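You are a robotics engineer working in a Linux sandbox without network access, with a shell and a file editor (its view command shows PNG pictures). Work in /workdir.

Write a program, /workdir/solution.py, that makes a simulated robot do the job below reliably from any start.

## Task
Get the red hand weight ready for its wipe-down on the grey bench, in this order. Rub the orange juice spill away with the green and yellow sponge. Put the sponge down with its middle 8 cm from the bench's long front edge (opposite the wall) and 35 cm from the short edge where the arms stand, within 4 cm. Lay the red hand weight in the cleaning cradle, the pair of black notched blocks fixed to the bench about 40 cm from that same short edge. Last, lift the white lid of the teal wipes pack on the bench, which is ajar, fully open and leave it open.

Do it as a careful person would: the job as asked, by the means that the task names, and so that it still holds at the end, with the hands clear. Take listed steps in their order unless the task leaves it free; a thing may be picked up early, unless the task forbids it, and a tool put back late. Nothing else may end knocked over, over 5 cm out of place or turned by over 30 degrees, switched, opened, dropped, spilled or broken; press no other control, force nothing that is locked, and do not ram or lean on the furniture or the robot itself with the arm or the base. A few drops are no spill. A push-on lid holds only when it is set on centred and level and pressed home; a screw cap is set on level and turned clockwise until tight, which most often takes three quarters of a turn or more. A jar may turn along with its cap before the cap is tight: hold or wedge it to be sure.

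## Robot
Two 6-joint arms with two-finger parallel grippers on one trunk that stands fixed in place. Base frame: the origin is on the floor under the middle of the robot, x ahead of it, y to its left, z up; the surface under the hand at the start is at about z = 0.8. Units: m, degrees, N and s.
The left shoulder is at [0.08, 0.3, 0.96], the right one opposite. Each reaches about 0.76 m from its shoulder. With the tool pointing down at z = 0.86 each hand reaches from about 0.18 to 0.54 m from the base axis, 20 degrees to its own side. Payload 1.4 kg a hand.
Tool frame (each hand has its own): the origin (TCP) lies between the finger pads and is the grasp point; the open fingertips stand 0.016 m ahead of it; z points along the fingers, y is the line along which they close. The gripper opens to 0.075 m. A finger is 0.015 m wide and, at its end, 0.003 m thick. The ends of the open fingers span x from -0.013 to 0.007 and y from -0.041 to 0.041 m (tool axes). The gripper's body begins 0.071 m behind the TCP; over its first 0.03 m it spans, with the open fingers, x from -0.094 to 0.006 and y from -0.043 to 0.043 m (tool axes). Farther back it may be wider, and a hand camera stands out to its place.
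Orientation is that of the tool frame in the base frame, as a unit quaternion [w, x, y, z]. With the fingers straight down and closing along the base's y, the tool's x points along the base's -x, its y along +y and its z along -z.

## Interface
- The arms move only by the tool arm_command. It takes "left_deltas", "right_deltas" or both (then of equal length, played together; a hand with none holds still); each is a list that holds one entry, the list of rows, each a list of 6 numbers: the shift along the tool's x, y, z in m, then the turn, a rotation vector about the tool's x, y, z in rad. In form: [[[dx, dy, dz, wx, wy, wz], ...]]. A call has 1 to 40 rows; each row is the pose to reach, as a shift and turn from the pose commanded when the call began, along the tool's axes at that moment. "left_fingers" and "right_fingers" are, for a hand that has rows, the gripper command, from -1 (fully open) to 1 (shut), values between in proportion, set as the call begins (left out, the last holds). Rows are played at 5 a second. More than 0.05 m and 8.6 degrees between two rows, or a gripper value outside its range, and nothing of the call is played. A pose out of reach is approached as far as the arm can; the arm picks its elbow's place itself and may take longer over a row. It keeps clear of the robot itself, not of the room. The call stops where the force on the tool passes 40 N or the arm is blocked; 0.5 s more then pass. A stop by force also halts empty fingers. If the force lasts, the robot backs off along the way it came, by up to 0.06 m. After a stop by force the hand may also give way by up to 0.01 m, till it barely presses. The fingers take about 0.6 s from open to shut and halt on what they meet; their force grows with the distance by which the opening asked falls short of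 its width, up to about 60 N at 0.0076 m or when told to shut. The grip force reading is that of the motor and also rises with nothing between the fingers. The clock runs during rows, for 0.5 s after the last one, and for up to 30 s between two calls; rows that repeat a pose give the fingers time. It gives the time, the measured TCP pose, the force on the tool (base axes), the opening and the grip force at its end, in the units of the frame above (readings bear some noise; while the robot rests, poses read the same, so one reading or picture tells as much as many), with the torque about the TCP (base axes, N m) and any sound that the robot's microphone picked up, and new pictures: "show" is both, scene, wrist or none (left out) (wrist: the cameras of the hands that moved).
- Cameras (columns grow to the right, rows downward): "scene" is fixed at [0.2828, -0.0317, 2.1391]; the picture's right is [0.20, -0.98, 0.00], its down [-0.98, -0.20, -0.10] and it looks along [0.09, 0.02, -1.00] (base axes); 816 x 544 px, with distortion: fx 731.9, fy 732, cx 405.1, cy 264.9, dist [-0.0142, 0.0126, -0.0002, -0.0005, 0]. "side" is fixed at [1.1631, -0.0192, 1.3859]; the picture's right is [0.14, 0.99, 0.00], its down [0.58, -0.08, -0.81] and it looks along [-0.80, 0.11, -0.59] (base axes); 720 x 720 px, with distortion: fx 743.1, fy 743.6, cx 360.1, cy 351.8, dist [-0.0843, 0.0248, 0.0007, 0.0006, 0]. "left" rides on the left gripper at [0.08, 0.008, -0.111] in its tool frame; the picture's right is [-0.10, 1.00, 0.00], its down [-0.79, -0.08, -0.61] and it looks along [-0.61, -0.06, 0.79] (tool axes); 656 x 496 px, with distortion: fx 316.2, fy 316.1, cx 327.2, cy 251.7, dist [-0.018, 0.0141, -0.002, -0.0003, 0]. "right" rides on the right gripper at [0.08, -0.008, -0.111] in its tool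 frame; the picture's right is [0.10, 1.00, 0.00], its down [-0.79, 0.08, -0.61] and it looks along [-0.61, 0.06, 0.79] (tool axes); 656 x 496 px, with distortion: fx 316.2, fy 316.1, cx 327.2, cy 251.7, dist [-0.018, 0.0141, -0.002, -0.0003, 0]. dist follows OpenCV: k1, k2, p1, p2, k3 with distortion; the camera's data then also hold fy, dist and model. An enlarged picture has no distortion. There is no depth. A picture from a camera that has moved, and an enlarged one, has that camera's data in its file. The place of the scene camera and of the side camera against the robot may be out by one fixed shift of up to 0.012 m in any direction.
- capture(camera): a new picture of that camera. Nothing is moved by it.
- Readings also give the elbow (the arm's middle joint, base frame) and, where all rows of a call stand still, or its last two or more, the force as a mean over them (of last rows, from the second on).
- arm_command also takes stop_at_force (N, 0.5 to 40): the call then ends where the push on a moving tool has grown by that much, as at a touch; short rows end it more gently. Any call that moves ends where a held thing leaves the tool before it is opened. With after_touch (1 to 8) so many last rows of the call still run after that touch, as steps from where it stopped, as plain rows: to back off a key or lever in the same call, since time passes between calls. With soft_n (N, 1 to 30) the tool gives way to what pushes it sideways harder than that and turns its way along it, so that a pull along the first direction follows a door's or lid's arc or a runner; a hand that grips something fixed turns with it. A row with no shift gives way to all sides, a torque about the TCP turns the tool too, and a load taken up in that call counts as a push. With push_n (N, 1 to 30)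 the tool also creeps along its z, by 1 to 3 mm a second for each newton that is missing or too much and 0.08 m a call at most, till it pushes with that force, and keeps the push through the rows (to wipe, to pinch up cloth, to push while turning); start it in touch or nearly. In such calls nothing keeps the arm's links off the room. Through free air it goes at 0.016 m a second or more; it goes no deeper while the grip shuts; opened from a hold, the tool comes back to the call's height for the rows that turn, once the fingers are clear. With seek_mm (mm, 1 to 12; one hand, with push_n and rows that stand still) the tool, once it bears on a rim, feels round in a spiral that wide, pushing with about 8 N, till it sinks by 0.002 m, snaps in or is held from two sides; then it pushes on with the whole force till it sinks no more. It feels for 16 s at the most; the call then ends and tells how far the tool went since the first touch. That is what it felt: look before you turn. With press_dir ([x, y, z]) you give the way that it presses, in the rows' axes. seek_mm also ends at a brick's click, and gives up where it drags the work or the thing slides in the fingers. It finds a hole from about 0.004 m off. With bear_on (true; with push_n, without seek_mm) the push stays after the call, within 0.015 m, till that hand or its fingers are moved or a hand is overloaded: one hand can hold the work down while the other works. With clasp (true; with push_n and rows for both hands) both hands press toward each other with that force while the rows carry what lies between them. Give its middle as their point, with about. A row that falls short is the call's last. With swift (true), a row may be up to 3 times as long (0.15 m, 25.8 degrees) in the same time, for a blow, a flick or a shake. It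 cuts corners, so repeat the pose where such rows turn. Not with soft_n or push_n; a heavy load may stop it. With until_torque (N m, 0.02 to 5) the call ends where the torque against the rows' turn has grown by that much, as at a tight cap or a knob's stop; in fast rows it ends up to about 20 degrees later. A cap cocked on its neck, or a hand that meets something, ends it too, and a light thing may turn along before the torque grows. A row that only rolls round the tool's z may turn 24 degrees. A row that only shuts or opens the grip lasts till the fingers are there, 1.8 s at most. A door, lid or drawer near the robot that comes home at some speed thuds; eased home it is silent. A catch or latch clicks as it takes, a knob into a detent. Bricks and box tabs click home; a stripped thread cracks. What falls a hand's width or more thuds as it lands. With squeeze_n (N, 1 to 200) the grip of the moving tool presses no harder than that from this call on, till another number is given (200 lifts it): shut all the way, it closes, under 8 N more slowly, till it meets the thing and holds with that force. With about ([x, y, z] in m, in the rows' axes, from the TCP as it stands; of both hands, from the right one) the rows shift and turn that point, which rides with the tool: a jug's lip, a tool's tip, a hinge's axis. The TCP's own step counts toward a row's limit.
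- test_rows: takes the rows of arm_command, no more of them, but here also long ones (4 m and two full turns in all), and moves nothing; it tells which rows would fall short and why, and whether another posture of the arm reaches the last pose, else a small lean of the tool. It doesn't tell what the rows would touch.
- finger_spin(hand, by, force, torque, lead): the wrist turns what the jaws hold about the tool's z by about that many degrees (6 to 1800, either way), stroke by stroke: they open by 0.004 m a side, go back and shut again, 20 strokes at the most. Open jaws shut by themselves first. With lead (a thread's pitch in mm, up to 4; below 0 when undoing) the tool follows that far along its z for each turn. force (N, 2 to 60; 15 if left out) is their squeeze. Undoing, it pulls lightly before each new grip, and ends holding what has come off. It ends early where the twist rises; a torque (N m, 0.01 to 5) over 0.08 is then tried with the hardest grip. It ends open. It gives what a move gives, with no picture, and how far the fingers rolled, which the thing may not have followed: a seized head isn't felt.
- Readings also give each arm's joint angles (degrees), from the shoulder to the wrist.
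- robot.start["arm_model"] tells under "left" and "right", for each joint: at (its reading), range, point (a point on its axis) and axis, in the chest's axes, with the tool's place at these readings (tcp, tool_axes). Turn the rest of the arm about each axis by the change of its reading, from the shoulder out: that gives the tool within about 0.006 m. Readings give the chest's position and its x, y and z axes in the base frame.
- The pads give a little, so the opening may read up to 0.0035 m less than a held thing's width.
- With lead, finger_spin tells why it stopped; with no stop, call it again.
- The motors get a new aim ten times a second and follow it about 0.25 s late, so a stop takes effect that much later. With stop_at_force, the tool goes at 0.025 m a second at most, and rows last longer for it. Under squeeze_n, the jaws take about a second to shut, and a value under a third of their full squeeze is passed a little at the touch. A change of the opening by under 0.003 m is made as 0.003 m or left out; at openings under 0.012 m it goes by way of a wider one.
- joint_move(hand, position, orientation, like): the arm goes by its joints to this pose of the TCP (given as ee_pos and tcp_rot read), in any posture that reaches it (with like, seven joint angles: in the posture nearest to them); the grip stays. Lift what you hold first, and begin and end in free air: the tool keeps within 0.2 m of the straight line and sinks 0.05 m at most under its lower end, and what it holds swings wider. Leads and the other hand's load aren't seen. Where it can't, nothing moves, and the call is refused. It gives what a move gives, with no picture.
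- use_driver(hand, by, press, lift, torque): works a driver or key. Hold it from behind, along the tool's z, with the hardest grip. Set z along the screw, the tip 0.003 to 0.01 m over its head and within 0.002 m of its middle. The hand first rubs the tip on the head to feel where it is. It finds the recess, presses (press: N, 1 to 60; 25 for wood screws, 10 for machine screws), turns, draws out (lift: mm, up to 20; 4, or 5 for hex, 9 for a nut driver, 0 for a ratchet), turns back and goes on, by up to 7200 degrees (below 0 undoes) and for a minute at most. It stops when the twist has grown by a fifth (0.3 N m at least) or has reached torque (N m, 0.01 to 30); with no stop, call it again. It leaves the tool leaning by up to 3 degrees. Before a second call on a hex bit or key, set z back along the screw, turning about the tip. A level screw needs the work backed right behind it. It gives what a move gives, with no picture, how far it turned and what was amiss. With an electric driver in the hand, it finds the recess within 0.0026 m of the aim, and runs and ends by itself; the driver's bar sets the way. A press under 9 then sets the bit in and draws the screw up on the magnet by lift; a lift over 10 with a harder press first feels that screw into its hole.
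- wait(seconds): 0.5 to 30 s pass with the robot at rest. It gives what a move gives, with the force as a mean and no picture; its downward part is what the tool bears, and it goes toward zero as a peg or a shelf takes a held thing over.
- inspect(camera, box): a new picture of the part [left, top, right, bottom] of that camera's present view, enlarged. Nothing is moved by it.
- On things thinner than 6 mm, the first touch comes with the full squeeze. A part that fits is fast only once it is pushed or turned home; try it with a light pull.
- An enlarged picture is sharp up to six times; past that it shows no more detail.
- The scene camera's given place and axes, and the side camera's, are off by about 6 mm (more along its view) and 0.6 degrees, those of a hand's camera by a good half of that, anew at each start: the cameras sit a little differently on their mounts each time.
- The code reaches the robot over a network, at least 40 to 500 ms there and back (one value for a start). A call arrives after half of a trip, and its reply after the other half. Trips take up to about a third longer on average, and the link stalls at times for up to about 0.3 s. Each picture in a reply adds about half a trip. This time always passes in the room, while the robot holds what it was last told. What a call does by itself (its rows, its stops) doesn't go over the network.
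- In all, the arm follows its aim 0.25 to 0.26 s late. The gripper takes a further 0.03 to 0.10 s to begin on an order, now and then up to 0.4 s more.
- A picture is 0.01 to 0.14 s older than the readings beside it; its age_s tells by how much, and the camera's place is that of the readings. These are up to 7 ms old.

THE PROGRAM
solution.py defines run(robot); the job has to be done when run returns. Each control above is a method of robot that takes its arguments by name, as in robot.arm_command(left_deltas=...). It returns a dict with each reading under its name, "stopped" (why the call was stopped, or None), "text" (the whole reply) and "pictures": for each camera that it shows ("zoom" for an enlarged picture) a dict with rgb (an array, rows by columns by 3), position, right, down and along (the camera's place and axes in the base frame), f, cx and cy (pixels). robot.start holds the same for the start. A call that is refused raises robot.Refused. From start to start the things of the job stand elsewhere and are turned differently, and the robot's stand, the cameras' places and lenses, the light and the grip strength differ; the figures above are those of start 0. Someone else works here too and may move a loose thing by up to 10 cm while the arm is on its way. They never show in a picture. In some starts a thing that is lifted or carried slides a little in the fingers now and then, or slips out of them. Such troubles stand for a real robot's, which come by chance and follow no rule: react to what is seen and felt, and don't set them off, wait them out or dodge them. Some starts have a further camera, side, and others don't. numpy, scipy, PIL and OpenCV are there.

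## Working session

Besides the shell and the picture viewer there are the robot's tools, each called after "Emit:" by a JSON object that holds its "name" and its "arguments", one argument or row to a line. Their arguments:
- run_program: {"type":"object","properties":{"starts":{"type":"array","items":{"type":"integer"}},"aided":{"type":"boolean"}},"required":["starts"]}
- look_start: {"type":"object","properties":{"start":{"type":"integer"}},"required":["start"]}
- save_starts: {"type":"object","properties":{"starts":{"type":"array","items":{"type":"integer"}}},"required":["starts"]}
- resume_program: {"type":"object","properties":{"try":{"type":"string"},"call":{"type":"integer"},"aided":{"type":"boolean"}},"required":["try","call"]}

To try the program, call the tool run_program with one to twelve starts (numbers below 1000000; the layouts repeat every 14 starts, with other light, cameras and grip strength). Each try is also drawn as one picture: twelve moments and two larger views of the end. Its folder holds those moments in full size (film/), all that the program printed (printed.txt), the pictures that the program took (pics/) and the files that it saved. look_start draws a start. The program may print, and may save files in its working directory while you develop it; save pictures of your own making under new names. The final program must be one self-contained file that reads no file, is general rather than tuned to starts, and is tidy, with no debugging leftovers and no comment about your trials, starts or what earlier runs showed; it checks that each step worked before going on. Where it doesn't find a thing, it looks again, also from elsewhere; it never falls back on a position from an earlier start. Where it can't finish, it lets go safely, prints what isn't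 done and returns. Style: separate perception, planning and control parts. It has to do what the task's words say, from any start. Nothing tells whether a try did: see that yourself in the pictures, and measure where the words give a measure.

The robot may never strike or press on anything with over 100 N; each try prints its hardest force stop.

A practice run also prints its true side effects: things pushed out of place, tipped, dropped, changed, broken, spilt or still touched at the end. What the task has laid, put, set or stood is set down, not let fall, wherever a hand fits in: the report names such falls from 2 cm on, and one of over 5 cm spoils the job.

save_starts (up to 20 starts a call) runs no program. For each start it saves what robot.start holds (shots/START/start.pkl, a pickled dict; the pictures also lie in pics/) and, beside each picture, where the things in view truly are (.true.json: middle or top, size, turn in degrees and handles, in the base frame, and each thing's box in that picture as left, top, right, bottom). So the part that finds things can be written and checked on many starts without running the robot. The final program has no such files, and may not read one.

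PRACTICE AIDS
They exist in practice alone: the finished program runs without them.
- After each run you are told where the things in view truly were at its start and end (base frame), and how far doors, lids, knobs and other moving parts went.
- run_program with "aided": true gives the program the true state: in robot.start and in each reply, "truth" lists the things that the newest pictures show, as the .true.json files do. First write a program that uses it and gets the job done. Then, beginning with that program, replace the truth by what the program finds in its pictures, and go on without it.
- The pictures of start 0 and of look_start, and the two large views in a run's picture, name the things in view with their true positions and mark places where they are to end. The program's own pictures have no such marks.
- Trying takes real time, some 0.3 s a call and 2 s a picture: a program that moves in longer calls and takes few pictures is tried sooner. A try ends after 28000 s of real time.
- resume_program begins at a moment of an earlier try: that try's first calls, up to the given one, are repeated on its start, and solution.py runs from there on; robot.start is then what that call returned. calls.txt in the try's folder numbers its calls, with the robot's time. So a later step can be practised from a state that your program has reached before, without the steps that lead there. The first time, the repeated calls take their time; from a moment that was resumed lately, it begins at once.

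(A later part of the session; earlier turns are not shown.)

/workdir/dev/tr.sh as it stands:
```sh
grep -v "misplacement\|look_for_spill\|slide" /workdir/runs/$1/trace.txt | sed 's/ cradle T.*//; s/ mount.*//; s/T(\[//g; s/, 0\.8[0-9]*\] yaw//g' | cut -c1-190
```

Emit:
{"name": "run_program", "arguments": {
  "starts": [216,217,218,219,220,221,222,228,229,230,231,232]
}}

```text
start 216: the program ran to its end; ended at 290 s after 141 calls; force stops 0; side effects: none; picture: runs/038_start216/film.png
truly, at the start (base frame, m): sponge middle [0.673, 0.244, 0.816]; hand weight middle [0.431, 0.118, 0.826], turned 36.0 degrees; right cleaning cradle top [0.73, -0.11, 0.804], turned 90.0 degrees; bench wipes pack lid middle [0.487, -0.095, 0.873], turned to 30.0 degrees (shut 0.0, open 150.0); paper cup middle [0.41, -0.38, 0.856], turned 90.0 degrees; dial middle [0.53, -0.38, 0.848], turned to 0.0 degrees (shut 0.0, open 355.0); kitchen timer middle [0.53, -0.38, 0.817], turned -180.0 degrees; wet wipe middle [0.48, -0.095, 0.834], its own corners [[0.498, -0.015, 0.833], [0.462, -0.015, 0.834], [0.462, -0.175, 0.834], [0.498, -0.175, 0.833]], 39% lying open; wipes pack middle [0.48, -0.095, 0.823], turned 180.0 degrees; right bench drawer middle [0.627, 0.12, 0.66], slid to 0.0 (shut 0.0, open 0.36)
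truly, at the end (base frame, m): sponge middle [0.686, 0.216, 0.816]; hand weight middle [0.729, -0.108, 0.833], turned 1.0 degrees; right cleaning cradle top [0.73, -0.11, 0.804], turned 90.0 degrees; bench wipes pack lid middle [0.556, -0.095, 0.865], turned to 150.0 degrees (shut 0.0, open 150.0); paper cup middle [0.41, -0.38, 0.856], turned 90.0 degrees; dial middle [0.53, -0.38, 0.848], turned to 0.0 degrees (shut 0.0, open 355.0); kitchen timer middle [0.53, -0.38, 0.817], turned -180.0 degrees; wet wipe middle [0.484, -0.095, 0.834], its own corners [[0.501, -0.015, 0.833], [0.465, -0.015, 0.834], [0.466, -0.175, 0.834], [0.502, -0.175, 0.833]], 39% lying open; wipes pack middle [0.484, -0.095, 0.823], turned -180.0 degrees
truly, parts that move: bench wipes pack lid turns from 0 (shut) to 150 (open) degrees: 30 at the start, 30 to 150 on the way, 150 at the end; dial turns from 0 (shut) to 355 (open) degrees: 0 at the start, 0 to 0 on the way, 0 at the end; right bench drawer slides from 0 (shut) to 360 (open) mm: 0 at the start, 0 to 0 on the way, 0 at the end; middle bench drawer slides from 0 (shut) to 360 (open) mm: 0 at the start, 0 to 0 on the way, 0 at the end; kitchen scale tare button slides from 0 (shut) to 2 (open) mm: -0 at the start, -0 to -0 on the way, -0 at the end
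Setback: stopped in row 9 (left hand): the held thing left the tool; the comman
Setback: stopped in row 6 (right hand): the held thing left the tool; the comma
All done.
calls 141 real 676

start 217: the program ran to its end; ended at 222 s after 102 calls; force stops 0; side effects: none; picture: runs/038_start217/film.png
truly, at the start (base frame, m): sponge middle [0.47, 0.136, 0.816]; hand weight middle [0.362, 0.151, 0.826], turned -174.0 degrees; right cleaning cradle top [0.68, -0.11, 0.804], turned 90.0 degrees; bench wipes pack lid middle [0.437, -0.095, 0.873], turned to 30.0 degrees (shut 0.0, open 150.0); dial middle [0.48, -0.38, 0.848], turned to 0.0 degrees (shut 0.0, open 355.0); kitchen timer middle [0.48, -0.38, 0.817], turned -180.0 degrees; paper cup middle [0.36, -0.38, 0.856], turned 90.0 degrees; wet wipe middle [0.43, -0.095, 0.834], its own corners [[0.448, -0.015, 0.833], [0.412, -0.015, 0.834], [0.412, -0.175, 0.834], [0.448, -0.175, 0.833]], 39% lying open; wipes pack middle [0.43, -0.095, 0.823], turned 180.0 degrees; kitchen scale tare button middle [0.745, -0.264, 0.819], slid to -0.0 (shut 0.0, open 0.002); kitchen scale middle [0.8, -0.35, 0.809], turned 180.0 degrees; right bench drawer middle [0.577, 0.12, 0.66], slid to 0.0 (shut 0.0, open 0.36)
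truly, at the end (base frame, m): sponge middle [0.64, 0.213, 0.816]; hand weight middle [0.676, -0.105, 0.833], turned 179.0 degrees; right cleaning cradle top [0.68, -0.11, 0.804], turned 90.0 degrees; bench wipes pack lid middle [0.503, -0.095, 0.865], turned to 150.0 degrees (shut 0.0, open 150.0); paper cup middle [0.36, -0.38, 0.856], turned 90.0 degrees; dial middle [0.48, -0.38, 0.848], turned to 0.0 degrees (shut 0.0, open 355.0); kitchen timer middle [0.48, -0.38, 0.817], turned -180.0 degrees; wet wipe middle [0.431, -0.095, 0.834], its own corners [[0.449, -0.015, 0.833], [0.413, -0.015, 0.834], [0.413, -0.175, 0.834], [0.449, -0.175, 0.833]], 39% lying open; wipes pack middle [0.431, -0.095, 0.823], turned 180.0 degrees
truly, parts that move: bench wipes pack lid turns from 0 (shut) to 150 (open) degrees: 30 at the start, 30 to 150 on the way, 150 at the end; dial turns from 0 (shut) to 355 (open) degrees: 0 at the start, 0 to 0 on the way, 0 at the end; kitchen scale tare button slides from 0 (shut) to 2 (open) mm: -0 at the start, -0 to -0 on the way, -0 at the end; right bench drawer slides from 0 (shut) to 360 (open) mm: 0 at the start, 0 to 0 on the way, 0 at the end
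All done.
calls 102 real 524

start 218: the program ran to its end; ended at 210 s after 88 calls; force stops 0; side effects: none; picture: runs/038_start218/film.png
truly, at the start (base frame, m): sponge middle [0.567, 0.156, 0.816]; hand weight middle [0.384, 0.102, 0.826], turned 23.0 degrees; right cleaning cradle top [0.73, -0.16, 0.804], turned 90.0 degrees; bench wipes pack lid middle [0.487, -0.145, 0.873], turned to 30.0 degrees (shut 0.0, open 150.0); paper cup middle [0.41, -0.43, 0.856], turned 90.0 degrees; wet wipe middle [0.48, -0.145, 0.834], its own corners [[0.498, -0.065, 0.833], [0.462, -0.065, 0.834], [0.462, -0.225, 0.834], [0.498, -0.225, 0.833]], 39% lying open; wipes pack middle [0.48, -0.145, 0.823], turned 180.0 degrees; dial middle [0.53, -0.43, 0.848], turned to 0.0 degrees (shut 0.0, open 355.0); kitchen timer middle [0.53, -0.43, 0.817], turned -180.0 degrees; right bench drawer middle [0.627, 0.07, 0.66], slid to 0.0 (shut 0.0, open 0.36); kitchen scale tare button middle [0.795, -0.314, 0.819], slid to -0.0 (shut 0.0, open 0.002)
truly, at the end (base frame, m): sponge middle [0.681, 0.159, 0.816]; hand weight middle [0.728, -0.169, 0.832], turned -1.0 degrees; right cleaning cradle top [0.73, -0.16, 0.804], turned 90.0 degrees; bench wipes pack lid middle [0.554, -0.145, 0.865], turned to 150.0 degrees (shut 0.0, open 150.0); paper cup middle [0.41, -0.43, 0.856], turned 90.0 degrees; wet wipe middle [0.482, -0.145, 0.834], its own corners [[0.499, -0.065, 0.833], [0.463, -0.065, 0.834], [0.464, -0.225, 0.834], [0.5, -0.225, 0.833]], 39% lying open; wipes pack middle [0.481, -0.145, 0.823], turned -180.0 degrees; dial middle [0.53, -0.43, 0.848], turned to 0.0 degrees (shut 0.0, open 355.0); kitchen timer middle [0.53, -0.43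, 0.817], turned -180.0 degrees
truly, parts that move: bench wipes pack lid turns from 0 (shut) to 150 (open) degrees: 30 at the start, 30 to 150 on the way, 150 at the end; dial turns from 0 (shut) to 355 (open) degrees: 0 at the start, 0 to 0 on the way, 0 at the end; right bench drawer slides from 0 (shut) to 360 (open) mm: 0 at the start, 0 to 0 on the way, 0 at the end; kitchen scale tare button slides from 0 (shut) to 2 (open) mm: -0 at the start, -0 to -0 on the way, -0 at the end
All done.
calls 88 real 468

start 219: the program ran to its end; ended at 219 s after 90 calls; force stops 0; side effects: none; picture: runs/038_start219/film.png
truly, at the start (base frame, m): sponge middle [0.386, 0.164, 0.816]; cleaning bench top top [0.98, -0.14, 0.8], turned 90.0 degrees; hand weight middle [0.42, 0.05, 0.826], turned 90.0 degrees; right cleaning cradle top [0.68, -0.16, 0.804], turned 90.0 degrees; bench wipes pack lid middle [0.437, -0.145, 0.873], turned to 30.0 degrees (shut 0.0, open 150.0); paper cup middle [0.36, -0.43, 0.856], turned 90.0 degrees; dial middle [0.48, -0.43, 0.848], turned to 0.0 degrees (shut 0.0, open 355.0); kitchen timer middle [0.48, -0.43, 0.817], turned -180.0 degrees; wet wipe middle [0.43, -0.145, 0.834], its own corners [[0.448, -0.065, 0.833], [0.412, -0.065, 0.834], [0.412, -0.225, 0.834], [0.448, -0.225, 0.833]], 39% lying open; wipes pack middle [0.43, -0.145, 0.823], turned 180.0 degrees; kitchen scale tare button middle [0.745, -0.314, 0.819], slid to -0.0 (shut 0.0, open 0.002); right bench drawer middle [0.577, 0.07, 0.66], slid to 0.0 (shut 0.0, open 0.36); kitchen scale middle [0.8, -0.4, 0.809], turned 180.0 degrees
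truly, at the end (base frame, m): sponge middle [0.641, 0.151, 0.816]; cleaning bench top top [0.98, -0.14, 0.8], turned 90.0 degrees; hand weight middle [0.678, -0.172, 0.833], turned 179.0 degrees; right cleaning cradle top [0.68, -0.16, 0.804], turned 90.0 degrees; bench wipes pack lid middle [0.504, -0.145, 0.865], turned to 150.0 degrees (shut 0.0, open 150.0); paper cup middle [0.36, -0.43, 0.856], turned 90.0 degrees; wet wipe middle [0.432, -0.145, 0.834], its own corners [[0.45, -0.065, 0.833], [0.414, -0.065, 0.834], [0.414, -0.225, 0.834], [0.45, -0.225, 0.833]], 39% lying open; dial middle [0.48, -0.43, 0.848], turned to 0.0 degrees (shut 0.0, open 355.0); wipes pack middle [0.432, -0.145, 0.823], turned 180.0 degrees; kitchen timer middle [0.48, -0.43, 0.817], turned -180.0 degrees
truly, parts that move: bench wipes pack lid turns from 0 (shut) to 150 (open) degrees: 30 at the start, 30 to 150 on the way, 150 at the end; dial turns from 0 (shut) to 355 (open) degrees: 0 at the start, 0 to 0 on the way, 0 at the end; kitchen scale tare button slides from 0 (shut) to 2 (open) mm: -0 at the start, -0 to -0 on the way, -0 at the end; right bench drawer slides from 0 (shut) to 360 (open) mm: 0 at the start, 0 to 0 on the way, 0 at the end
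All done.
calls 90 real 496

start 220: the program ran to its end; ended at 451 s after 168 calls; force stops 0; side effects: none; picture: runs/038_start220/film.png
truly, at the start (base frame, m): sponge middle [0.68, 0.262, 0.816]; hand weight middle [0.476, 0.274, 0.826], turned 13.0 degrees; right cleaning cradle top [0.73, -0.06, 0.804], turned 90.0 degrees; bench wipes pack lid middle [0.487, -0.045, 0.873], turned to 30.0 degrees (shut 0.0, open 150.0); paper cup middle [0.41, -0.33, 0.856], turned 90.0 degrees; dial middle [0.53, -0.33, 0.848], turned to 0.0 degrees (shut 0.0, open 355.0); kitchen timer middle [0.53, -0.33, 0.817], turned -180.0 degrees; wet wipe middle [0.48, -0.045, 0.834], its own corners [[0.498, 0.035, 0.833], [0.462, 0.035, 0.834], [0.462, -0.125, 0.834], [0.498, -0.125, 0.833]], 39% lying open; wipes pack middle [0.48, -0.045, 0.823], turned 180.0 degrees; right bench drawer middle [0.627, 0.17, 0.66], slid to 0.0 (shut 0.0, open 0.36)
truly, at the end (base frame, m): sponge middle [0.687, 0.261, 0.816]; hand weight middle [0.73, -0.055, 0.832], turned -1.0 degrees; right cleaning cradle top [0.73, -0.06, 0.804], turned 90.0 degrees; bench wipes pack lid middle [0.553, -0.045, 0.865], turned to 150.0 degrees (shut 0.0, open 150.0); paper cup middle [0.41, -0.33, 0.856], turned 90.0 degrees; dial middle [0.53, -0.33, 0.848], turned to 0.0 degrees (shut 0.0, open 355.0); kitchen timer middle [0.53, -0.33, 0.817], turned -180.0 degrees; wet wipe middle [0.481, -0.045, 0.834], its own corners [[0.499, 0.035, 0.833], [0.463, 0.035, 0.834], [0.463, -0.125, 0.834], [0.499, -0.125, 0.833]], 39% lying open; wipes pack middle [0.481, -0.045, 0.823], turned -180.0 degrees
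truly, parts that move: bench wipes pack lid turns from 0 (shut) to 150 (open) degrees: 30 at the start, 30 to 150 on the way, 150 at the end; dial turns from 0 (shut) to 355 (open) degrees: 0 at the start, 0 to 0 on the way, 0 at the end; right bench drawer slides from 0 (shut) to 360 (open) mm: 0 at the start, 0 to 0 on the way, 0 at the end; kitchen scale tare button slides from 0 (shut) to 2 (open) mm: -0 at the start, -0 to -0 on the way, -0 at the end; middle bench drawer slides from 0 (shut) to 360 (open) mm: 0 at the start, 0 to 0 on the way, 0 at the end
Setback: stopped in row 7 (left hand): the held thing left the tool; the comman
All done.
calls 168 real 993

start 221: the program ran to its end; ended at 346 s after 144 calls; force stops 0; side effects: none; picture: runs/038_start221/film.png
truly, at the start (base frame, m): sponge middle [0.52, 0.125, 0.816]; hand weight middle [0.442, 0.274, 0.826], turned -168.0 degrees; right cleaning cradle top [0.73, -0.06, 0.804], turned 90.0 degrees; bench wipes pack lid middle [0.487, -0.045, 0.873], turned to 30.0 degrees (shut 0.0, open 150.0); paper cup middle [0.41, -0.33, 0.856], turned 90.0 degrees; dial middle [0.53, -0.33, 0.848], turned to 0.0 degrees (shut 0.0, open 355.0); kitchen timer middle [0.53, -0.33, 0.817], turned -180.0 degrees; wet wipe middle [0.48, -0.045, 0.834], its own corners [[0.498, 0.035, 0.833], [0.462, 0.035, 0.834], [0.462, -0.125, 0.834], [0.498, -0.125, 0.833]], 39% lying open; wipes pack middle [0.48, -0.045, 0.823], turned 180.0 degrees; right bench drawer middle [0.627, 0.17, 0.66], slid to 0.0 (shut 0.0, open 0.36)
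truly, at the end (base frame, m): sponge middle [0.678, 0.269, 0.816]; cleaning bench top top [1.03, -0.04, 0.8], turned 90.0 degrees; hand weight middle [0.731, -0.069, 0.833], turned 178.0 degrees; right cleaning cradle top [0.73, -0.06, 0.804], turned 90.0 degrees; bench wipes pack lid middle [0.554, -0.045, 0.865], turned to 150.0 degrees (shut 0.0, open 150.0); paper cup middle [0.41, -0.33, 0.856], turned 90.0 degrees; dial middle [0.53, -0.33, 0.848], turned to 0.0 degrees (shut 0.0, open 355.0); kitchen timer middle [0.53, -0.33, 0.817], turned -180.0 degrees; wet wipe middle [0.481, -0.045, 0.834], its own corners [[0.499, 0.035, 0.833], [0.463, 0.035, 0.834], [0.463, -0.125, 0.834], [0.499, -0.125, 0.833]], 39% lying open; wipes pack middle [0.481, -0.045, 0.823], turned 180.0 degrees
truly, parts that move: bench wipes pack lid turns from 0 (shut) to 150 (open) degrees: 30 at the start, 30 to 150 on the way, 150 at the end; dial turns from 0 (shut) to 355 (open) degrees: 0 at the start, 0 to 0 on the way, 0 at the end; right bench drawer slides from 0 (shut) to 360 (open) mm: 0 at the start, 0 to 0 on the way, 0 at the end; kitchen scale tare button slides from 0 (shut) to 2 (open) mm: -0 at the start, -0 to -0 on the way, -0 at the end
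Setback: the weight has been moved
All done.
calls 144 real 835

start 222: the program ran to its end; ended at 182 s after 85 calls; force stops 0; side effects: none; picture: runs/038_start222/film.png
truly, at the start (base frame, m): sponge middle [0.416, 0.246, 0.816]; hand weight middle [0.406, 0.086, 0.826], turned -78.0 degrees; right cleaning cradle top [0.73, -0.11, 0.804], turned 90.0 degrees; bench wipes pack lid middle [0.487, -0.095, 0.873], turned to 30.0 degrees (shut 0.0, open 150.0); paper cup middle [0.41, -0.38, 0.856], turned 90.0 degrees; dial middle [0.53, -0.38, 0.848], turned to 0.0 degrees (shut 0.0, open 355.0); kitchen timer middle [0.53, -0.38, 0.817], turned -180.0 degrees; wet wipe middle [0.48, -0.095, 0.834], its own corners [[0.498, -0.015, 0.833], [0.462, -0.015, 0.834], [0.462, -0.175, 0.834], [0.498, -0.175, 0.833]], 39% lying open; wipes pack middle [0.48, -0.095, 0.823], turned 180.0 degrees; right bench drawer middle [0.627, 0.12, 0.66], slid to 0.0 (shut 0.0, open 0.36)
truly, at the end (base frame, m): sponge middle [0.682, 0.214, 0.816]; cleaning bench top top [1.03, -0.09, 0.8], turned 90.0 degrees; hand weight middle [0.728, -0.108, 0.833], turned -180.0 degrees; right cleaning cradle top [0.73, -0.11, 0.804], turned 90.0 degrees; bench wipes pack lid middle [0.555, -0.095, 0.865], turned to 150.0 degrees (shut 0.0, open 150.0); paper cup middle [0.41, -0.38, 0.856], turned 90.0 degrees; dial middle [0.53, -0.38, 0.848], turned to 0.0 degrees (shut 0.0, open 355.0); kitchen timer middle [0.53, -0.38, 0.817], turned -180.0 degrees; wet wipe middle [0.482, -0.096, 0.834], its own corners [[0.5, -0.015, 0.833], [0.464, -0.016, 0.834], [0.465, -0.176, 0.834], [0.501, -0.175, 0.833]], 41% lying open; wipes pack middle [0.482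, -0.095, 0.823], turned -180.0 degrees
truly, parts that move: bench wipes pack lid turns from 0 (shut) to 150 (open) degrees: 30 at the start, 30 to 150 on the way, 150 at the end; dial turns from 0 (shut) to 355 (open) degrees: 0 at the start, 0 to 0 on the way, 0 at the end; right bench drawer slides from 0 (shut) to 360 (open) mm: 0 at the start, 0 to 0 on the way, 0 at the end; kitchen scale tare button slides from 0 (shut) to 2 (open) mm: -0 at the start, -0 to -0 on the way, -0 at the end
All done.
calls 85 real 451

start 228: the program ran to its end; ended at 215 s after 91 calls; force stops 0; side effects: none; picture: runs/038_start228/film.png
truly, at the start (base frame, m): sponge middle [0.647, 0.221, 0.816]; hand weight middle [0.416, 0.17, 0.826], turned -59.0 degrees; right cleaning cradle top [0.68, -0.11, 0.804], turned 90.0 degrees; bench wipes pack lid middle [0.437, -0.095, 0.873], turned to 30.0 degrees (shut 0.0, open 150.0); dial middle [0.48, -0.38, 0.848], turned to 0.0 degrees (shut 0.0, open 355.0); kitchen timer middle [0.48, -0.38, 0.817], turned -180.0 degrees; paper cup middle [0.36, -0.38, 0.856], turned 90.0 degrees; wet wipe middle [0.43, -0.095, 0.834], its own corners [[0.448, -0.015, 0.833], [0.412, -0.015, 0.834], [0.412, -0.175, 0.834], [0.448, -0.175, 0.833]], 39% lying open; wipes pack middle [0.43, -0.095, 0.823], turned 180.0 degrees; kitchen scale tare button middle [0.745, -0.264, 0.819], slid to -0.0 (shut 0.0, open 0.002); kitchen scale middle [0.8, -0.35, 0.809], turned 180.0 degrees; right bench drawer middle [0.577, 0.12, 0.66], slid to 0.0 (shut 0.0, open 0.36)
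truly, at the end (base frame, m): sponge middle [0.629, 0.213, 0.816]; hand weight middle [0.678, -0.106, 0.833], turned 177.0 degrees; right cleaning cradle top [0.68, -0.11, 0.804], turned 90.0 degrees; bench wipes pack lid middle [0.506, -0.094, 0.865], turned to 150.0 degrees (shut 0.0, open 150.0); paper cup middle [0.36, -0.38, 0.856], turned 90.0 degrees; dial middle [0.48, -0.38, 0.848], turned to 0.0 degrees (shut 0.0, open 355.0); kitchen timer middle [0.48, -0.38, 0.817], turned -180.0 degrees; wet wipe middle [0.434, -0.095, 0.834], its own corners [[0.452, -0.015, 0.833], [0.416, -0.015, 0.834], [0.416, -0.175, 0.834], [0.452, -0.175, 0.833]], 39% lying open; wipes pack middle [0.434, -0.095, 0.823], turned -180.0 degrees
truly, parts that move: bench wipes pack lid turns from 0 (shut) to 150 (open) degrees: 30 at the start, 30 to 150 on the way, 150 at the end; dial turns from 0 (shut) to 355 (open) degrees: 0 at the start, 0 to 0 on the way, 0 at the end; kitchen scale tare button slides from 0 (shut) to 2 (open) mm: -0 at the start, -0 to -0 on the way, -0 at the end; right bench drawer slides from 0 (shut) to 360 (open) mm: 0 at the start, 0 to 0 on the way, 0 at the end; middle bench drawer slides from 0 (shut) to 360 (open) mm: 0 at the start, 0 to 0 on the way, 0 at the end
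All done.
calls 91 real 522

start 229: the program ran to its end; ended at 296 s after 120 calls; force stops 0; side effects: none; picture: runs/038_start229/film.png
truly, at the start (base frame, m): sponge middle [0.603, 0.294, 0.816]; hand weight middle [0.416, 0.213, 0.826], turned -108.0 degrees; right cleaning cradle top [0.73, -0.06, 0.804], turned 90.0 degrees; bench wipes pack lid middle [0.487, -0.045, 0.873], turned to 30.0 degrees (shut 0.0, open 150.0); paper cup middle [0.41, -0.33, 0.856], turned 90.0 degrees; dial middle [0.53, -0.33, 0.848], turned to 0.0 degrees (shut 0.0, open 355.0); kitchen timer middle [0.53, -0.33, 0.817], turned -180.0 degrees; wet wipe middle [0.48, -0.045, 0.834], its own corners [[0.498, 0.035, 0.833], [0.462, 0.035, 0.834], [0.462, -0.125, 0.834], [0.498, -0.125, 0.833]], 39% lying open; wipes pack middle [0.48, -0.045, 0.823], turned 180.0 degrees; right bench drawer middle [0.627, 0.17, 0.66], slid to 0.0 (shut 0.0, open 0.36)
truly, at the end (base frame, m): sponge middle [0.688, 0.255, 0.816]; hand weight middle [0.724, -0.068, 0.834], turned 177.0 degrees; right cleaning cradle top [0.73, -0.06, 0.804], turned 90.0 degrees; bench wipes pack lid middle [0.56, -0.052, 0.865], turned to 150.0 degrees (shut 0.0, open 150.0); paper cup middle [0.41, -0.33, 0.856], turned 90.0 degrees; dial middle [0.53, -0.33, 0.848], turned to 0.0 degrees (shut 0.0, open 355.0); kitchen timer middle [0.53, -0.33, 0.817], turned -180.0 degrees; wet wipe middle [0.487, -0.05, 0.834], its own corners [[0.507, 0.029, 0.833], [0.472, 0.03, 0.834], [0.467, -0.129, 0.834], [0.502, -0.13, 0.833]], 40% lying open; wipes pack middle [0.487, -0.05, 0.823], turned 178.0 degrees
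truly, parts that move: bench wipes pack lid turns from 0 (shut) to 150 (open) degrees: 30 at the start, 29.7 to 150 on the way, 150 at the end; dial turns from 0 (shut) to 355 (open) degrees: 0 at the start, 0 to 0 on the way, 0 at the end; right bench drawer slides from 0 (shut) to 360 (open) mm: 0 at the start, 0 to 0 on the way, 0 at the end; middle bench drawer slides from 0 (shut) to 360 (open) mm: 0 at the start, 0 to 0 on the way, 0 at the end; kitchen scale tare button slides from 0 (shut) to 2 (open) mm: -0 at the start, -0 to -0 on the way, -0 at the end
Setback: stopped in row 7 (left hand): the held thing left the tool; the comman
All done.
calls 120 real 699

start 230: the program ran to its end; ended at 221 s after 100 calls; force stops 0; side effects: none; picture: runs/038_start230/film.png
truly, at the start (base frame, m): sponge middle [0.673, 0.244, 0.816]; hand weight middle [0.431, 0.118, 0.826], turned 36.0 degrees; right cleaning cradle top [0.73, -0.11, 0.804], turned 90.0 degrees; bench wipes pack lid middle [0.487, -0.095, 0.873], turned to 30.0 degrees (shut 0.0, open 150.0); paper cup middle [0.41, -0.38, 0.856], turned 90.0 degrees; dial middle [0.53, -0.38, 0.848], turned to 0.0 degrees (shut 0.0, open 355.0); kitchen timer middle [0.53, -0.38, 0.817], turned -180.0 degrees; wet wipe middle [0.48, -0.095, 0.834], its own corners [[0.498, -0.015, 0.833], [0.462, -0.015, 0.834], [0.462, -0.175, 0.834], [0.498, -0.175, 0.833]], 39% lying open; wipes pack middle [0.48, -0.095, 0.823], turned 180.0 degrees; right bench drawer middle [0.627, 0.12, 0.66], slid to 0.0 (shut 0.0, open 0.36)
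truly, at the end (base frame, m): sponge middle [0.683, 0.215, 0.816]; hand weight middle [0.73, -0.106, 0.832], turned 180.0 degrees; right cleaning cradle top [0.73, -0.11, 0.804], turned 90.0 degrees; bench wipes pack lid middle [0.555, -0.095, 0.865], turned to 150.0 degrees (shut 0.0, open 150.0); paper cup middle [0.41, -0.38, 0.856], turned 90.0 degrees; dial middle [0.53, -0.38, 0.848], turned to 0.0 degrees (shut 0.0, open 355.0); kitchen timer middle [0.53, -0.38, 0.817], turned -180.0 degrees; wet wipe middle [0.482, -0.095, 0.834], its own corners [[0.5, -0.015, 0.833], [0.464, -0.015, 0.834], [0.464, -0.175, 0.834], [0.5, -0.175, 0.833]], 39% lying open; wipes pack middle [0.482, -0.095, 0.823], turned 180.0 degrees
truly, parts that move: bench wipes pack lid turns from 0 (shut) to 150 (open) degrees: 30 at the start, 30 to 150 on the way, 150 at the end; dial turns from 0 (shut) to 355 (open) degrees: 0 at the start, 0 to 0 on the way, 0 at the end; right bench drawer slides from 0 (shut) to 360 (open) mm: 0 at the start, 0 to 0 on the way, 0 at the end; middle bench drawer slides from 0 (shut) to 360 (open) mm: 0 at the start, 0 to 0 on the way, 0 at the end; kitchen scale tare button slides from 0 (shut) to 2 (open) mm: -0 at the start, -0 to -0 on the way, -0 at the end
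All done.
calls 100 real 567

start 231: the program ran to its end; ended at 222 s after 97 calls; force stops 0; side effects: none; picture: runs/038_start231/film.png
truly, at the start (base frame, m): sponge middle [0.47, 0.136, 0.816]; hand weight middle [0.362, 0.151, 0.826], turned -174.0 degrees; right cleaning cradle top [0.68, -0.11, 0.804], turned 90.0 degrees; bench wipes pack lid middle [0.437, -0.095, 0.873], turned to 30.0 degrees (shut 0.0, open 150.0); dial middle [0.48, -0.38, 0.848], turned to 0.0 degrees (shut 0.0, open 355.0); kitchen timer middle [0.48, -0.38, 0.817], turned -180.0 degrees; paper cup middle [0.36, -0.38, 0.856], turned 90.0 degrees; wet wipe middle [0.43, -0.095, 0.834], its own corners [[0.448, -0.015, 0.833], [0.412, -0.015, 0.834], [0.412, -0.175, 0.834], [0.448, -0.175, 0.833]], 39% lying open; wipes pack middle [0.43, -0.095, 0.823], turned 180.0 degrees; kitchen scale tare button middle [0.745, -0.264, 0.819], slid to -0.0 (shut 0.0, open 0.002); kitchen scale middle [0.8, -0.35, 0.809], turned 180.0 degrees; right bench drawer middle [0.577, 0.12, 0.66], slid to 0.0 (shut 0.0, open 0.36)
truly, at the end (base frame, m): sponge middle [0.64, 0.208, 0.816]; hand weight middle [0.676, -0.11, 0.833], turned 178.0 degrees; right cleaning cradle top [0.68, -0.11, 0.804], turned 90.0 degrees; bench wipes pack lid middle [0.511, -0.094, 0.865], turned to 150.0 degrees (shut 0.0, open 150.0); paper cup middle [0.36, -0.38, 0.856], turned 90.0 degrees; dial middle [0.48, -0.38, 0.848], turned to 0.0 degrees (shut 0.0, open 355.0); kitchen timer middle [0.48, -0.38, 0.817], turned -180.0 degrees; wet wipe middle [0.438, -0.095, 0.834], its own corners [[0.456, -0.015, 0.833], [0.42, -0.015, 0.834], [0.421, -0.175, 0.834], [0.457, -0.175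, 0.833]], 39% lying open; wipes pack middle [0.438, -0.094, 0.823], turned -180.0 degrees
truly, parts that move: bench wipes pack lid turns from 0 (shut) to 150 (open) degrees: 30 at the start, 30 to 150 on the way, 150 at the end; dial turns from 0 (shut) to 355 (open) degrees: 0 at the start, 0 to 0 on the way, 0 at the end; kitchen scale tare button slides from 0 (shut) to 2 (open) mm: -0 at the start, -0 to -0 on the way, -0 at the end; right bench drawer slides from 0 (shut) to 360 (open) mm: 0 at the start, 0 to 0 on the way, 0 at the end
All done.
calls 97 real 559

start 232: the program ran to its end; ended at 184 s after 85 calls; force stops 0; side effects: none; picture: runs/038_start232/film.png
truly, at the start (base frame, m): sponge middle [0.567, 0.156, 0.816]; cleaning bench top top [1.03, -0.14, 0.8], turned 90.0 degrees; hand weight middle [0.384, 0.102, 0.826], turned 23.0 degrees; right cleaning cradle top [0.73, -0.16, 0.804], turned 90.0 degrees; bench wipes pack lid middle [0.487, -0.145, 0.873], turned to 30.0 degrees (shut 0.0, open 150.0); paper cup middle [0.41, -0.43, 0.856], turned 90.0 degrees; wet wipe middle [0.48, -0.145, 0.834], its own corners [[0.498, -0.065, 0.833], [0.462, -0.065, 0.834], [0.462, -0.225, 0.834], [0.498, -0.225, 0.833]], 39% lying open; wipes pack middle [0.48, -0.145, 0.823], turned 180.0 degrees; dial middle [0.53, -0.43, 0.848], turned to 0.0 degrees (shut 0.0, open 355.0); kitchen timer middle [0.53, -0.43, 0.817], turned -180.0 degrees; right bench drawer middle [0.627, 0.07, 0.66], slid to 0.0 (shut 0.0, open 0.36); kitchen scale tare button middle [0.795, -0.314, 0.819], slid to -0.0 (shut 0.0, open 0.002)
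truly, at the end (base frame, m): sponge middle [0.679, 0.168, 0.816]; cleaning bench top top [1.03, -0.14, 0.8], turned 90.0 degrees; hand weight middle [0.73, -0.168, 0.832], turned 180.0 degrees; right cleaning cradle top [0.73, -0.16, 0.804], turned 90.0 degrees; bench wipes pack lid middle [0.555, -0.145, 0.865], turned to 150.0 degrees (shut 0.0, open 150.0); paper cup middle [0.41, -0.43, 0.856], turned 90.0 degrees; wet wipe middle [0.483, -0.145, 0.834], its own corners [[0.501, -0.065, 0.833], [0.465, -0.065, 0.834], [0.464, -0.225, 0.834], [0.5, -0.225, 0.833]], 41% lying open; wipes pack middle [0.482, -0.145, 0.823], turned 180.0 degrees; dial middle [0.53, -0.43, 0.848], turned to 0.0 degrees (shut 0.0, open 355.0); kitchen timer middle [0.53, -0.43, 0.817], turned -180.0 degrees
truly, parts that move: bench wipes pack lid turns from 0 (shut) to 150 (open) degrees: 30 at the start, 30 to 150 on the way, 150 at the end; dial turns from 0 (shut) to 355 (open) degrees: 0 at the start, 0 to 0 on the way, 0 at the end; right bench drawer slides from 0 (shut) to 360 (open) mm: 0 at the start, 0 to 0 on the way, 0 at the end; kitchen scale tare button slides from 0 (shut) to 2 (open) mm: -0 at the start, -0 to -0 on the way, -0 at the end
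All done.
calls 85 real 432
```

```bash
cd /workdir; sh dev/tr.sh 038_start229 | cut -c1-170 | grep -v "sight err"; echo ------; sh dev/tr.sh 038_start220 | cut -c1-150 | grep -v "sight err\|grasp p\|approach"
```

```text
   [3] survey sponge 0.597, 0.299 112) weight 0.41, 0.216 162) pack 0.475, -0.042 90)
[3|6s] use_sponge
[3|6s] bring_weight left .
   [10] approach Plan(0.92 t26 l0) q [-13.  20. 120.  17.   2.   5.] tilt 26
   [13] grasp p [0.412 0.215 0.829] F [-4.5, 2.9, 0.3] w 0.0291 g 58.1 off [ 3.  -1.9  0.9] [-0.  -0.3 -0.2]
   [14] check_landed p [0.39  0.142 0.831] F [0.9, 0.1, -0.4] w 0.0291 g 57.9 off [-1.8 -1.8  3.6] [-0.4 -0.1 -0.1] q [-20.  32.  99.  51.  26.  90.]
   [19] survey sponge 0.597, 0.299 112) weight 0.396, 0.15 72) pack 0.475, -0.042 90)
[19|54s] use_sponge
[19|54s] bring_weight left .
   [26] approach Plan(0.92 t26 l12) q [-20.  23. 115.  32.  25.  90.] tilt 28
   [29] grasp p [0.396 0.15  0.826] F [-0.2, 0.5, 2.1] w 0.0288 g 58.1 off [ 0.7 -0.6 -2.1] [-0.1 -0.4 -0.1]
   STOP 30 stopped in row 7 (left hand): the held thing left the tool; the commanded pose is now the measured one
Setback: stopped in row 7 (left hand): the held thing left the tool; the commanded pose is now the measured one
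   [35] survey sponge 0.597, 0.299 112) weight 0.417, 0.144 72) pack 0.479, -0.047 88)
[35|98s] use_sponge
[35|98s] bring_weight left .
   [42] approach Plan(0.92 t26 l12) q [-20.  26. 110.  33.  25.  89.] tilt 28
   [46] grasp p [0.418 0.144 0.826] F [-1.3, 0.4, 0.9] w 0.0291 g 57.7 off [ 1.6 -0.2 -1.9] [ 0.1 -0.4  0.1]
   [47] check_landed p [0.387 0.145 0.827] F [1.3, -1.1, -3.6] w 0.0291 g 57.9 off [-3.7  0.5 -1.2] [0.2 0.6 0.2] q [-22.  22. 117.  30.  24.  88.]
   [52] survey sponge 0.597, 0.299 112) weight 0.385, 0.144 71) pack 0.479, -0.047 88)
[52|144s] use_sponge
   [59] approach Plan(0.65 t0.0 l0.0) q [ 8. 56. 59. 52. 34. 74.] tilt 40
   STOP 65 stopped in row 2 (left hand): the held thing left the tool; the commanded pose is now the measured one
   [66] grasp p [0.59  0.314 0.824] F [-0.9, -0.2, 0.0] w 0.0378 g 6.7 off [ 0.6 -1.3 -0.6] [-0.2 -0.   0.2]
[66|170s] wipe left 4
   [67] check_landed p [0.649 0.231 0.819] F [-7.5, 1.2, 4.9] w 0.0378 g 6.9 off [ 0.  -1.2 -3.7] [0.5 0.1 0.1] q [-7. 58. 60. 26.  3.  9.]
   [73] check_landed p [0.66  0.258 0.822] F [8.8, -0.6, 4.2] w 0.0378 g 6.5 off [ 1.8 -1.6 -1.3] [ 0.1 -0.4 -0.1] q [-5. 59. 57. 26. -3.  2.]
   [78] survey sponge 0.681, 0.259 177) weight 0.385, 0.144 71) pack 0.479, -0.046 87)
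[79|214s] cradle_weight
[79|214s] bring_weight right .
   [87] approach Plan(0.67 t35 l12) q [ 48.  51.  70.  26. -23. -14.] tilt 37
   [91] grasp p [0.384 0.145 0.827] F [-4.1, -4.9, 0.1] w 0.0288 g 57.6 off [-1.2  2.7 -0.2] [ 0.2  0.4 -0.1]
   [92] check_landed p [ 0.728 -0.058  0.846] F [10.3, 3.0, -1.2] w 0.0285 g 56.9 off [ 7.1 -0.8 14.9] [ 0.5 -2.5 -0.2] q [ 19.  69.  52.  -2. -21. -76.]
   [93] measure_overhang -0.008891734527941016
   [98] survey sponge 0.681, 0.259 177) weight 0.721, -0.062 87) pack 0.479, -0.046 87)
[99|260s] open_lid
   [118] survey sponge 0.681, 0.259 177) weight 0.721, -0.062 87) pack 0.482, -0.047 88)
   [120] measure_lid 150.0
All done.
calls 120 real 699
------
   [3] survey sponge 0.677, 0.275 100) weight 0.473, 0.286 103) pack 0.479, -0.035 90)
[3|6s] use_sponge
[3|6s] bring_weight left .
   [14] check_landed p [0.393 0.167 0.824] F [-3.3, 0.4, -4.9] w 0.0286 g 55.5 off [-0.9 -0.8 -3.7] [-0.2 -0.2 -0.2] q [-19.  27. 107.  44.  24.  88.]
   [19] survey sponge 0.677, 0.275 100) weight 0.398, 0.165 72) pack 0.479, -0.035 90)
[19|54s] use_sponge
[19|54s] bring_weight left .
   [30] check_landed p [0.394 0.182 0.827] F [-5.9, -1.2, -3.0] w 0.0286 g 56.2 off [ 0.  -1.1 -1.2] [ 0.2 -0.1 -0.4] q [-17.  26. 109.  44.  25.  90.
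   [35] survey sponge 0.677, 0.275 100) weight 0.395, 0.181 73) pack 0.479, -0.035 90)
[35|108s] use_sponge
[35|108s] bring_weight left .
   [49] check_landed p [0.395 0.183 0.828] F [-7.5, 1.6, -1.6] w 0.029 g 56.3 off [ 1.3 -0.1  0.4] [-0.3 -0.5  0.1] q [-17.  25. 109.  44.  25.  90.]
   [54] survey sponge 0.677, 0.275 100) weight 0.396, 0.182 74) pack 0.479, -0.035 90)
[54|157s] use_sponge
[54|157s] bring_weight left .
   [65] check_landed p [0.395 0.183 0.827] F [0.5, -0.2, -2.5] w 0.0288 g 55.6 off [ 1.  -0.  -0.8] [ 0.1 -0.3 -0. ] q [-17.  26. 109.  44.  25.  90.]
   [70] survey sponge 0.677, 0.275 100) weight 0.396, 0.182 73) pack 0.479, -0.035 90)
[70|203s] use_sponge
[70|203s] bring_weight left .
   STOP 81 stopped in row 7 (left hand): the held thing left the tool; the commanded pose is now the measured one
Setback: stopped in row 7 (left hand): the held thing left the tool; the commanded pose is now the measured one
   [86] survey sponge 0.677, 0.275 100) weight 0.393, 0.182 71) pack 0.479, -0.035 91)
[86|250s] use_sponge
   [100] survey sponge 0.695, 0.286 128) weight 0.393, 0.182 71) pack 0.479, -0.035 90)
[100|286s] use_sponge
[115|316s] wipe left 4
   [116] check_landed p [0.648 0.241 0.824] F [-8.0, 1.5, 6.5] w 0.0386 g 5.4 off [ 0.4 -1.3  1.4] [ 0.1 -0.7  0.3] q [-6. 47. 85. -2.  4.  8.]
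   [122] check_landed p [0.657 0.269 0.83 ] F [1.7, -0.1, 3.9] w 0.0384 g 5.4 off [ 1.5 -1.3  6.7] [-0.1 -1.1 -0. ] q [-5. 47. 84. -2. -3.  1.]
   [127] survey sponge 0.684, 0.274 177) weight 0.393, 0.182 71) pack 0.479, -0.035 91)
[128|360s] cradle_weight
[128|360s] bring_weight right .
   [140] check_landed p [ 0.732 -0.048  0.841] F [-5.8, -1.3, 1.9] w 0.0293 g 55.5 off [ 4.4  1.  10.2] [-0.1 -2.   0.2] q [ 20.  69.  54.  -6. -21. -
   [141] measure_overhang 0.013543143823974022
   [142] check_landed p [ 0.731 -0.058  0.841] F [-3.8, -0.9, 0.7] w 0.0293 g 56.2 off [3.9 4.4 9.8] [ 0.1 -2.4  1.1] q [ 19.  68.  56.  -7. -23. -76.
   [143] measure_overhang 0.005641208348215819
   [148] survey sponge 0.684, 0.274 177) weight 0.73, -0.043 89) pack 0.479, -0.035 90)
[149|414s] open_lid
   [166] survey sponge 0.684, 0.274 177) weight 0.73, -0.043 89) pack 0.479, -0.035 91)
   [168] measure_lid 150.0
All done.
calls 168 real 993
```

```bash
cd /workdir/dev; cat tsim.py | head -90; grep -n "sight\|survey\|look_for\|approach" ../runs/038_start220/trace.txt | cut -c1-220 | head -24
```

```text
from tplan import *
import random
BODY={WEIGHT:grid(np.linspace(-.083,.083,8),[-.03,0,.03],[-.015]),SPONGE:grid(np.linspace(-.045,.045,5),[-.03,0,.03],[0]),PACK:grid(np.linspace(-.11,.11,8),[-.058,0,.058],[.012])}
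def shove(sc,shape,rng):
    parts=[(sc.cradle,p) for p in CRADLE.parts]+[(T,p) for s,T in sc.things.items() if s is not shape for p in s.parts]
    c=sc.cradle[:3,3]*[1,1,0]
    parts+=[(pose(c+[dx,dy,.8]),grid([-r,r],[-r,r],[0,.1])) for dx,dy,r in ((-.32,-.27,.04),(-.2,-.27,.035))]
    room=Boxes(parts)
    for _ in range(200):
        a=rng.uniform(0,6.283); d=rng.uniform(.04,.1); T=shifted(sc.things[shape],[d*math.cos(a),d*math.sin(a),0]); p=apply(T,BODY[shape])
        if room.clearance(p).min()>.012 and all(sc.on_bench(x,.005) for x in p) and (not len(sc.spill) or Boxes([(T,q) for q in shape.parts]).clearance(sc.spill+[0,0,.012]).min()>0): return sc.with_thing(shape,T)
    return sc
def sim(k,seed):
    rng=random.Random(seed); s,sc=truescene(k); L,R=Kinematics(s,'left'),Kinematics(s,'right')
    for K in (L,R): K.error=np.r_[[rng.gauss(0,.009) for _ in range(3)],[rng.gauss(0,.04) for _ in range(3)]]
    ql=L.solve(tool_pose([.3,.5,1],40,20))[0]; qr=R.solve(tool_pose([.3,-.3,1.02],0,20))[0]
    when=rng.choice(['S','W0','W1','P']); log=[f'{k} #{seed} {when}']; st=[0]; least=[1]
    def note(n,e): log.append(f'{n} {e:.2f}'); least[0]=min(least[0],e)
    def stage(sc,keep,ease):
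        nxt=(lambda x:plan_sponge(L,x,ql)) if keep[0][0]!=1 else (lambda x:plan_weight_grasp(R,x,qr))
        K,best=None,Plan(max(ease+GAIN,LEAST_EASE))
        for A in (L,R):
            p=Plan() if K and best.ease>GOOD_EASE else plan_staging(A,R,sc,keep,nxt)
            if p.ease>best.ease: K,best=A,p
        if not K: log.append('nostage'); return None
        note('stage'+'LR'[K is R]+f'({ease:.2f}) {P(best.poses[0])}',best.ease); return sc.with_thing(WEIGHT,best.poses[0])
    if when=='S': sc=shove(sc,SPONGE,rng)
    if when=='W0': sc=shove(sc,WEIGHT,rng)
    log.append(f'S {P(sc.things[SPONGE])} W {P(sc.things[WEIGHT])}')
    for t in range(9):
        p=plan_sponge(L,sc,ql); sw=sponge_sweeps(L,sc,ql,max(p.ease,0)+GAIN) if p.ease<GOOD_EASE else []
        if sw:
            n=stage(sc,sw,p.ease)
            if n: sc=n; continue
        if p.ease<LEAST_EASE: return f'FAIL sponge {p.ease:.2f} bare {len(sw)} | '+' | '.join(log)
        if p.hold is None:
            note('turn',p.ease); T=p.then.poses[0]@p.then.hold; sc=sc.with_thing(SPONGE,level_pose([*T[:2,3],.816],yaw_of(T))); continue
        note('sponge',p.ease); break
    else: return 'FAIL loop | '+' | '.join(log)
    sc=replace(sc.with_thing(SPONGE,level_pose(sc.sponge_goal(),-5)),spill=NO_POINTS)
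    for t in range(9):
        p=plan_weight_grasp(R,sc,qr)
        if p.ease<GOOD_EASE:
            n=stage(sc,[(1,NO_POINTS)],p.ease)
            if n: sc=n; continue
        if when=='W1' and p.ease>LEAST_EASE: when=''; sc=shove(sc,WEIGHT,rng); log.append(f'W {P(sc.things[WEIGHT])}'); continue
        if p.ease<LEAST_EASE: return f'FAIL weight {p.ease:.2f} | '+' | '.join(log)
        note('weight',p.ease); break
    else: return 'FAIL loop | '+' | '.join(log)
    sc=sc.with_thing(WEIGHT,sc.cradle@SEAT)
    if when=='P': sc=shove(sc,PACK,rng); log.append(f'P {P(sc.things[PACK])}')
    e=max(plan_lid(K,sc).ease for K in (L,R)); note('lid',e)
    return ('FAIL lid' if e<0 else 'LOW' if least[0]<.25 else 'ok')+' | '+' | '.join(log)
if __name__=='__main__':
    from multiprocessing import Pool
    seeds=[int(a) for a in sys.argv[1:]]
    if len(seeds)==2: seeds=range(*seeds)
    with Pool(2) as pool:
        for r in pool.starmap(sim,[(i%14,i) for i in seeds],1): print(r)
1:   [3] survey sponge T([0.677, 0.275, 0.816] yaw 100) weight T([0.473, 0.286, 0.826] yaw 103) pack T([0.479, -0.035, 0.8] yaw 90) cradle T([0.728, -0.048, 0.8] yaw 90) goal [0.678 0.27 ]
2:   [3] look_for_spill (array([0.078, 0.089]), array([0.646, 0.152]))
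6:   [7] sight err [-3.3 14.9  3.3] [-1.4  1.1 -0.6] mount [  73.2    5.6 -102.9] bias [0. 0. 0. 0. 0. 0.]
8:   [10] sight err [-3.3 15.3  1.5] [-1.3  1.3 -0.6] mount [  72.8    6.2 -103.8] bias [0. 0. 0. 0. 0. 0.]
9:   [10] approach Plan(0.96 t26 l0) q [ 0. 34. 96. 43. 24. 75.] tilt 26
12:   [19] survey sponge T([0.677, 0.275, 0.816] yaw 100) weight T([0.398, 0.165, 0.826] yaw 72) pack T([0.479, -0.035, 0.8] yaw 90) cradle T([0.728, -0.048, 0.8] yaw 90) goal [0.678 0.27 ]
13:   [19] look_for_spill (array([0.078, 0.089]), array([0.646, 0.152]))
17:   [23] sight err [ 0.1 14.9  1.8] [-1.1  1.2 -0.1] mount [  72.8    6.2 -103.8] bias [0. 0. 0. 0. 0. 0.]
19:   [26] sight err [ 0.6 15.   1.8] [-0.7  1.5 -0.2] mount [  72.8    6.2 -103.8] bias [-0.   0.   0.   0.   0.1 -0. ]
20:   [26] approach Plan(0.98 t26 l0) q [-19.  27. 106.  45.  25.  88.] tilt 26
23:   [35] survey sponge T([0.677, 0.275, 0.816] yaw 100) weight T([0.395, 0.181, 0.826] yaw 73) pack T([0.479, -0.035, 0.8] yaw 90) cradle T([0.728, -0.048, 0.8] yaw 90) goal [0.678 0.27 ]
24:   [35] look_for_spill (array([0.078, 0.089]), array([0.646, 0.152]))
28:   [39] sight err [ 0.4 13.9  1.8] [-0.9  1.5 -0.2] mount [  72.8    6.2 -103.8] bias [0. 0. 0. 0. 0. 0.]
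30:   [42] sight err [ 0.7 14.6  2. ] [-0.8  1.5 -0.3] mount [  72.8    6.2 -103.8] bias [-0.2  0.   0.3 -0.4 -0.1  0. ]
31:   [42] approach Plan(0.98 t26 l0) q [-17.  26. 108.  45.  25.  90.] tilt 26
34:   [54] survey sponge T([0.677, 0.275, 0.816] yaw 100) weight T([0.396, 0.182, 0.826] yaw 74) pack T([0.479, -0.035, 0.8] yaw 90) cradle T([0.728, -0.048, 0.8] yaw 90) goal [0.678 0.27 ]
35:   [54] look_for_spill (array([0.078, 0.089]), array([0.646, 0.152]))
39:   [58] sight err [ 0.3 13.7  1.8] [-1.1  1.6 -0.1] mount [  72.8    6.2 -103.8] bias [0. 0. 0. 0. 0. 0.]
41:   [61] sight err [ 0.4 14.7  1.6] [-0.8  1.6  0.1] mount [  72.8    6.2 -103.8] bias [0. 0. 0. 0. 0. 0.]
42:   [61] approach Plan(0.98 t26 l0) q [-17.  26. 108.  44.  25.  90.] tilt 26
45:   [70] survey sponge T([0.677, 0.275, 0.816] yaw 100) weight T([0.396, 0.182, 0.826] yaw 73) pack T([0.479, -0.035, 0.8] yaw 90) cradle T([0.728, -0.048, 0.8] yaw 90) goal [0.678 0.27 ]
46:   [70] look_for_spill (array([0.078, 0.089]), array([0.646, 0.152]))
50:   [74] sight err [ 0.7 14.   1.9] [-1.1  1.5  0.1] mount [  72.8    6.2 -103.8] bias [0. 0. 0. 0. 0. 0.]
52:   [77] sight err [ 0.2 14.4  1.6] [-0.8  1.7 -0.1] mount [  72.8    6.2 -103.8] bias [-0.1  0.   0.1  0.   0.   0. ]
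```

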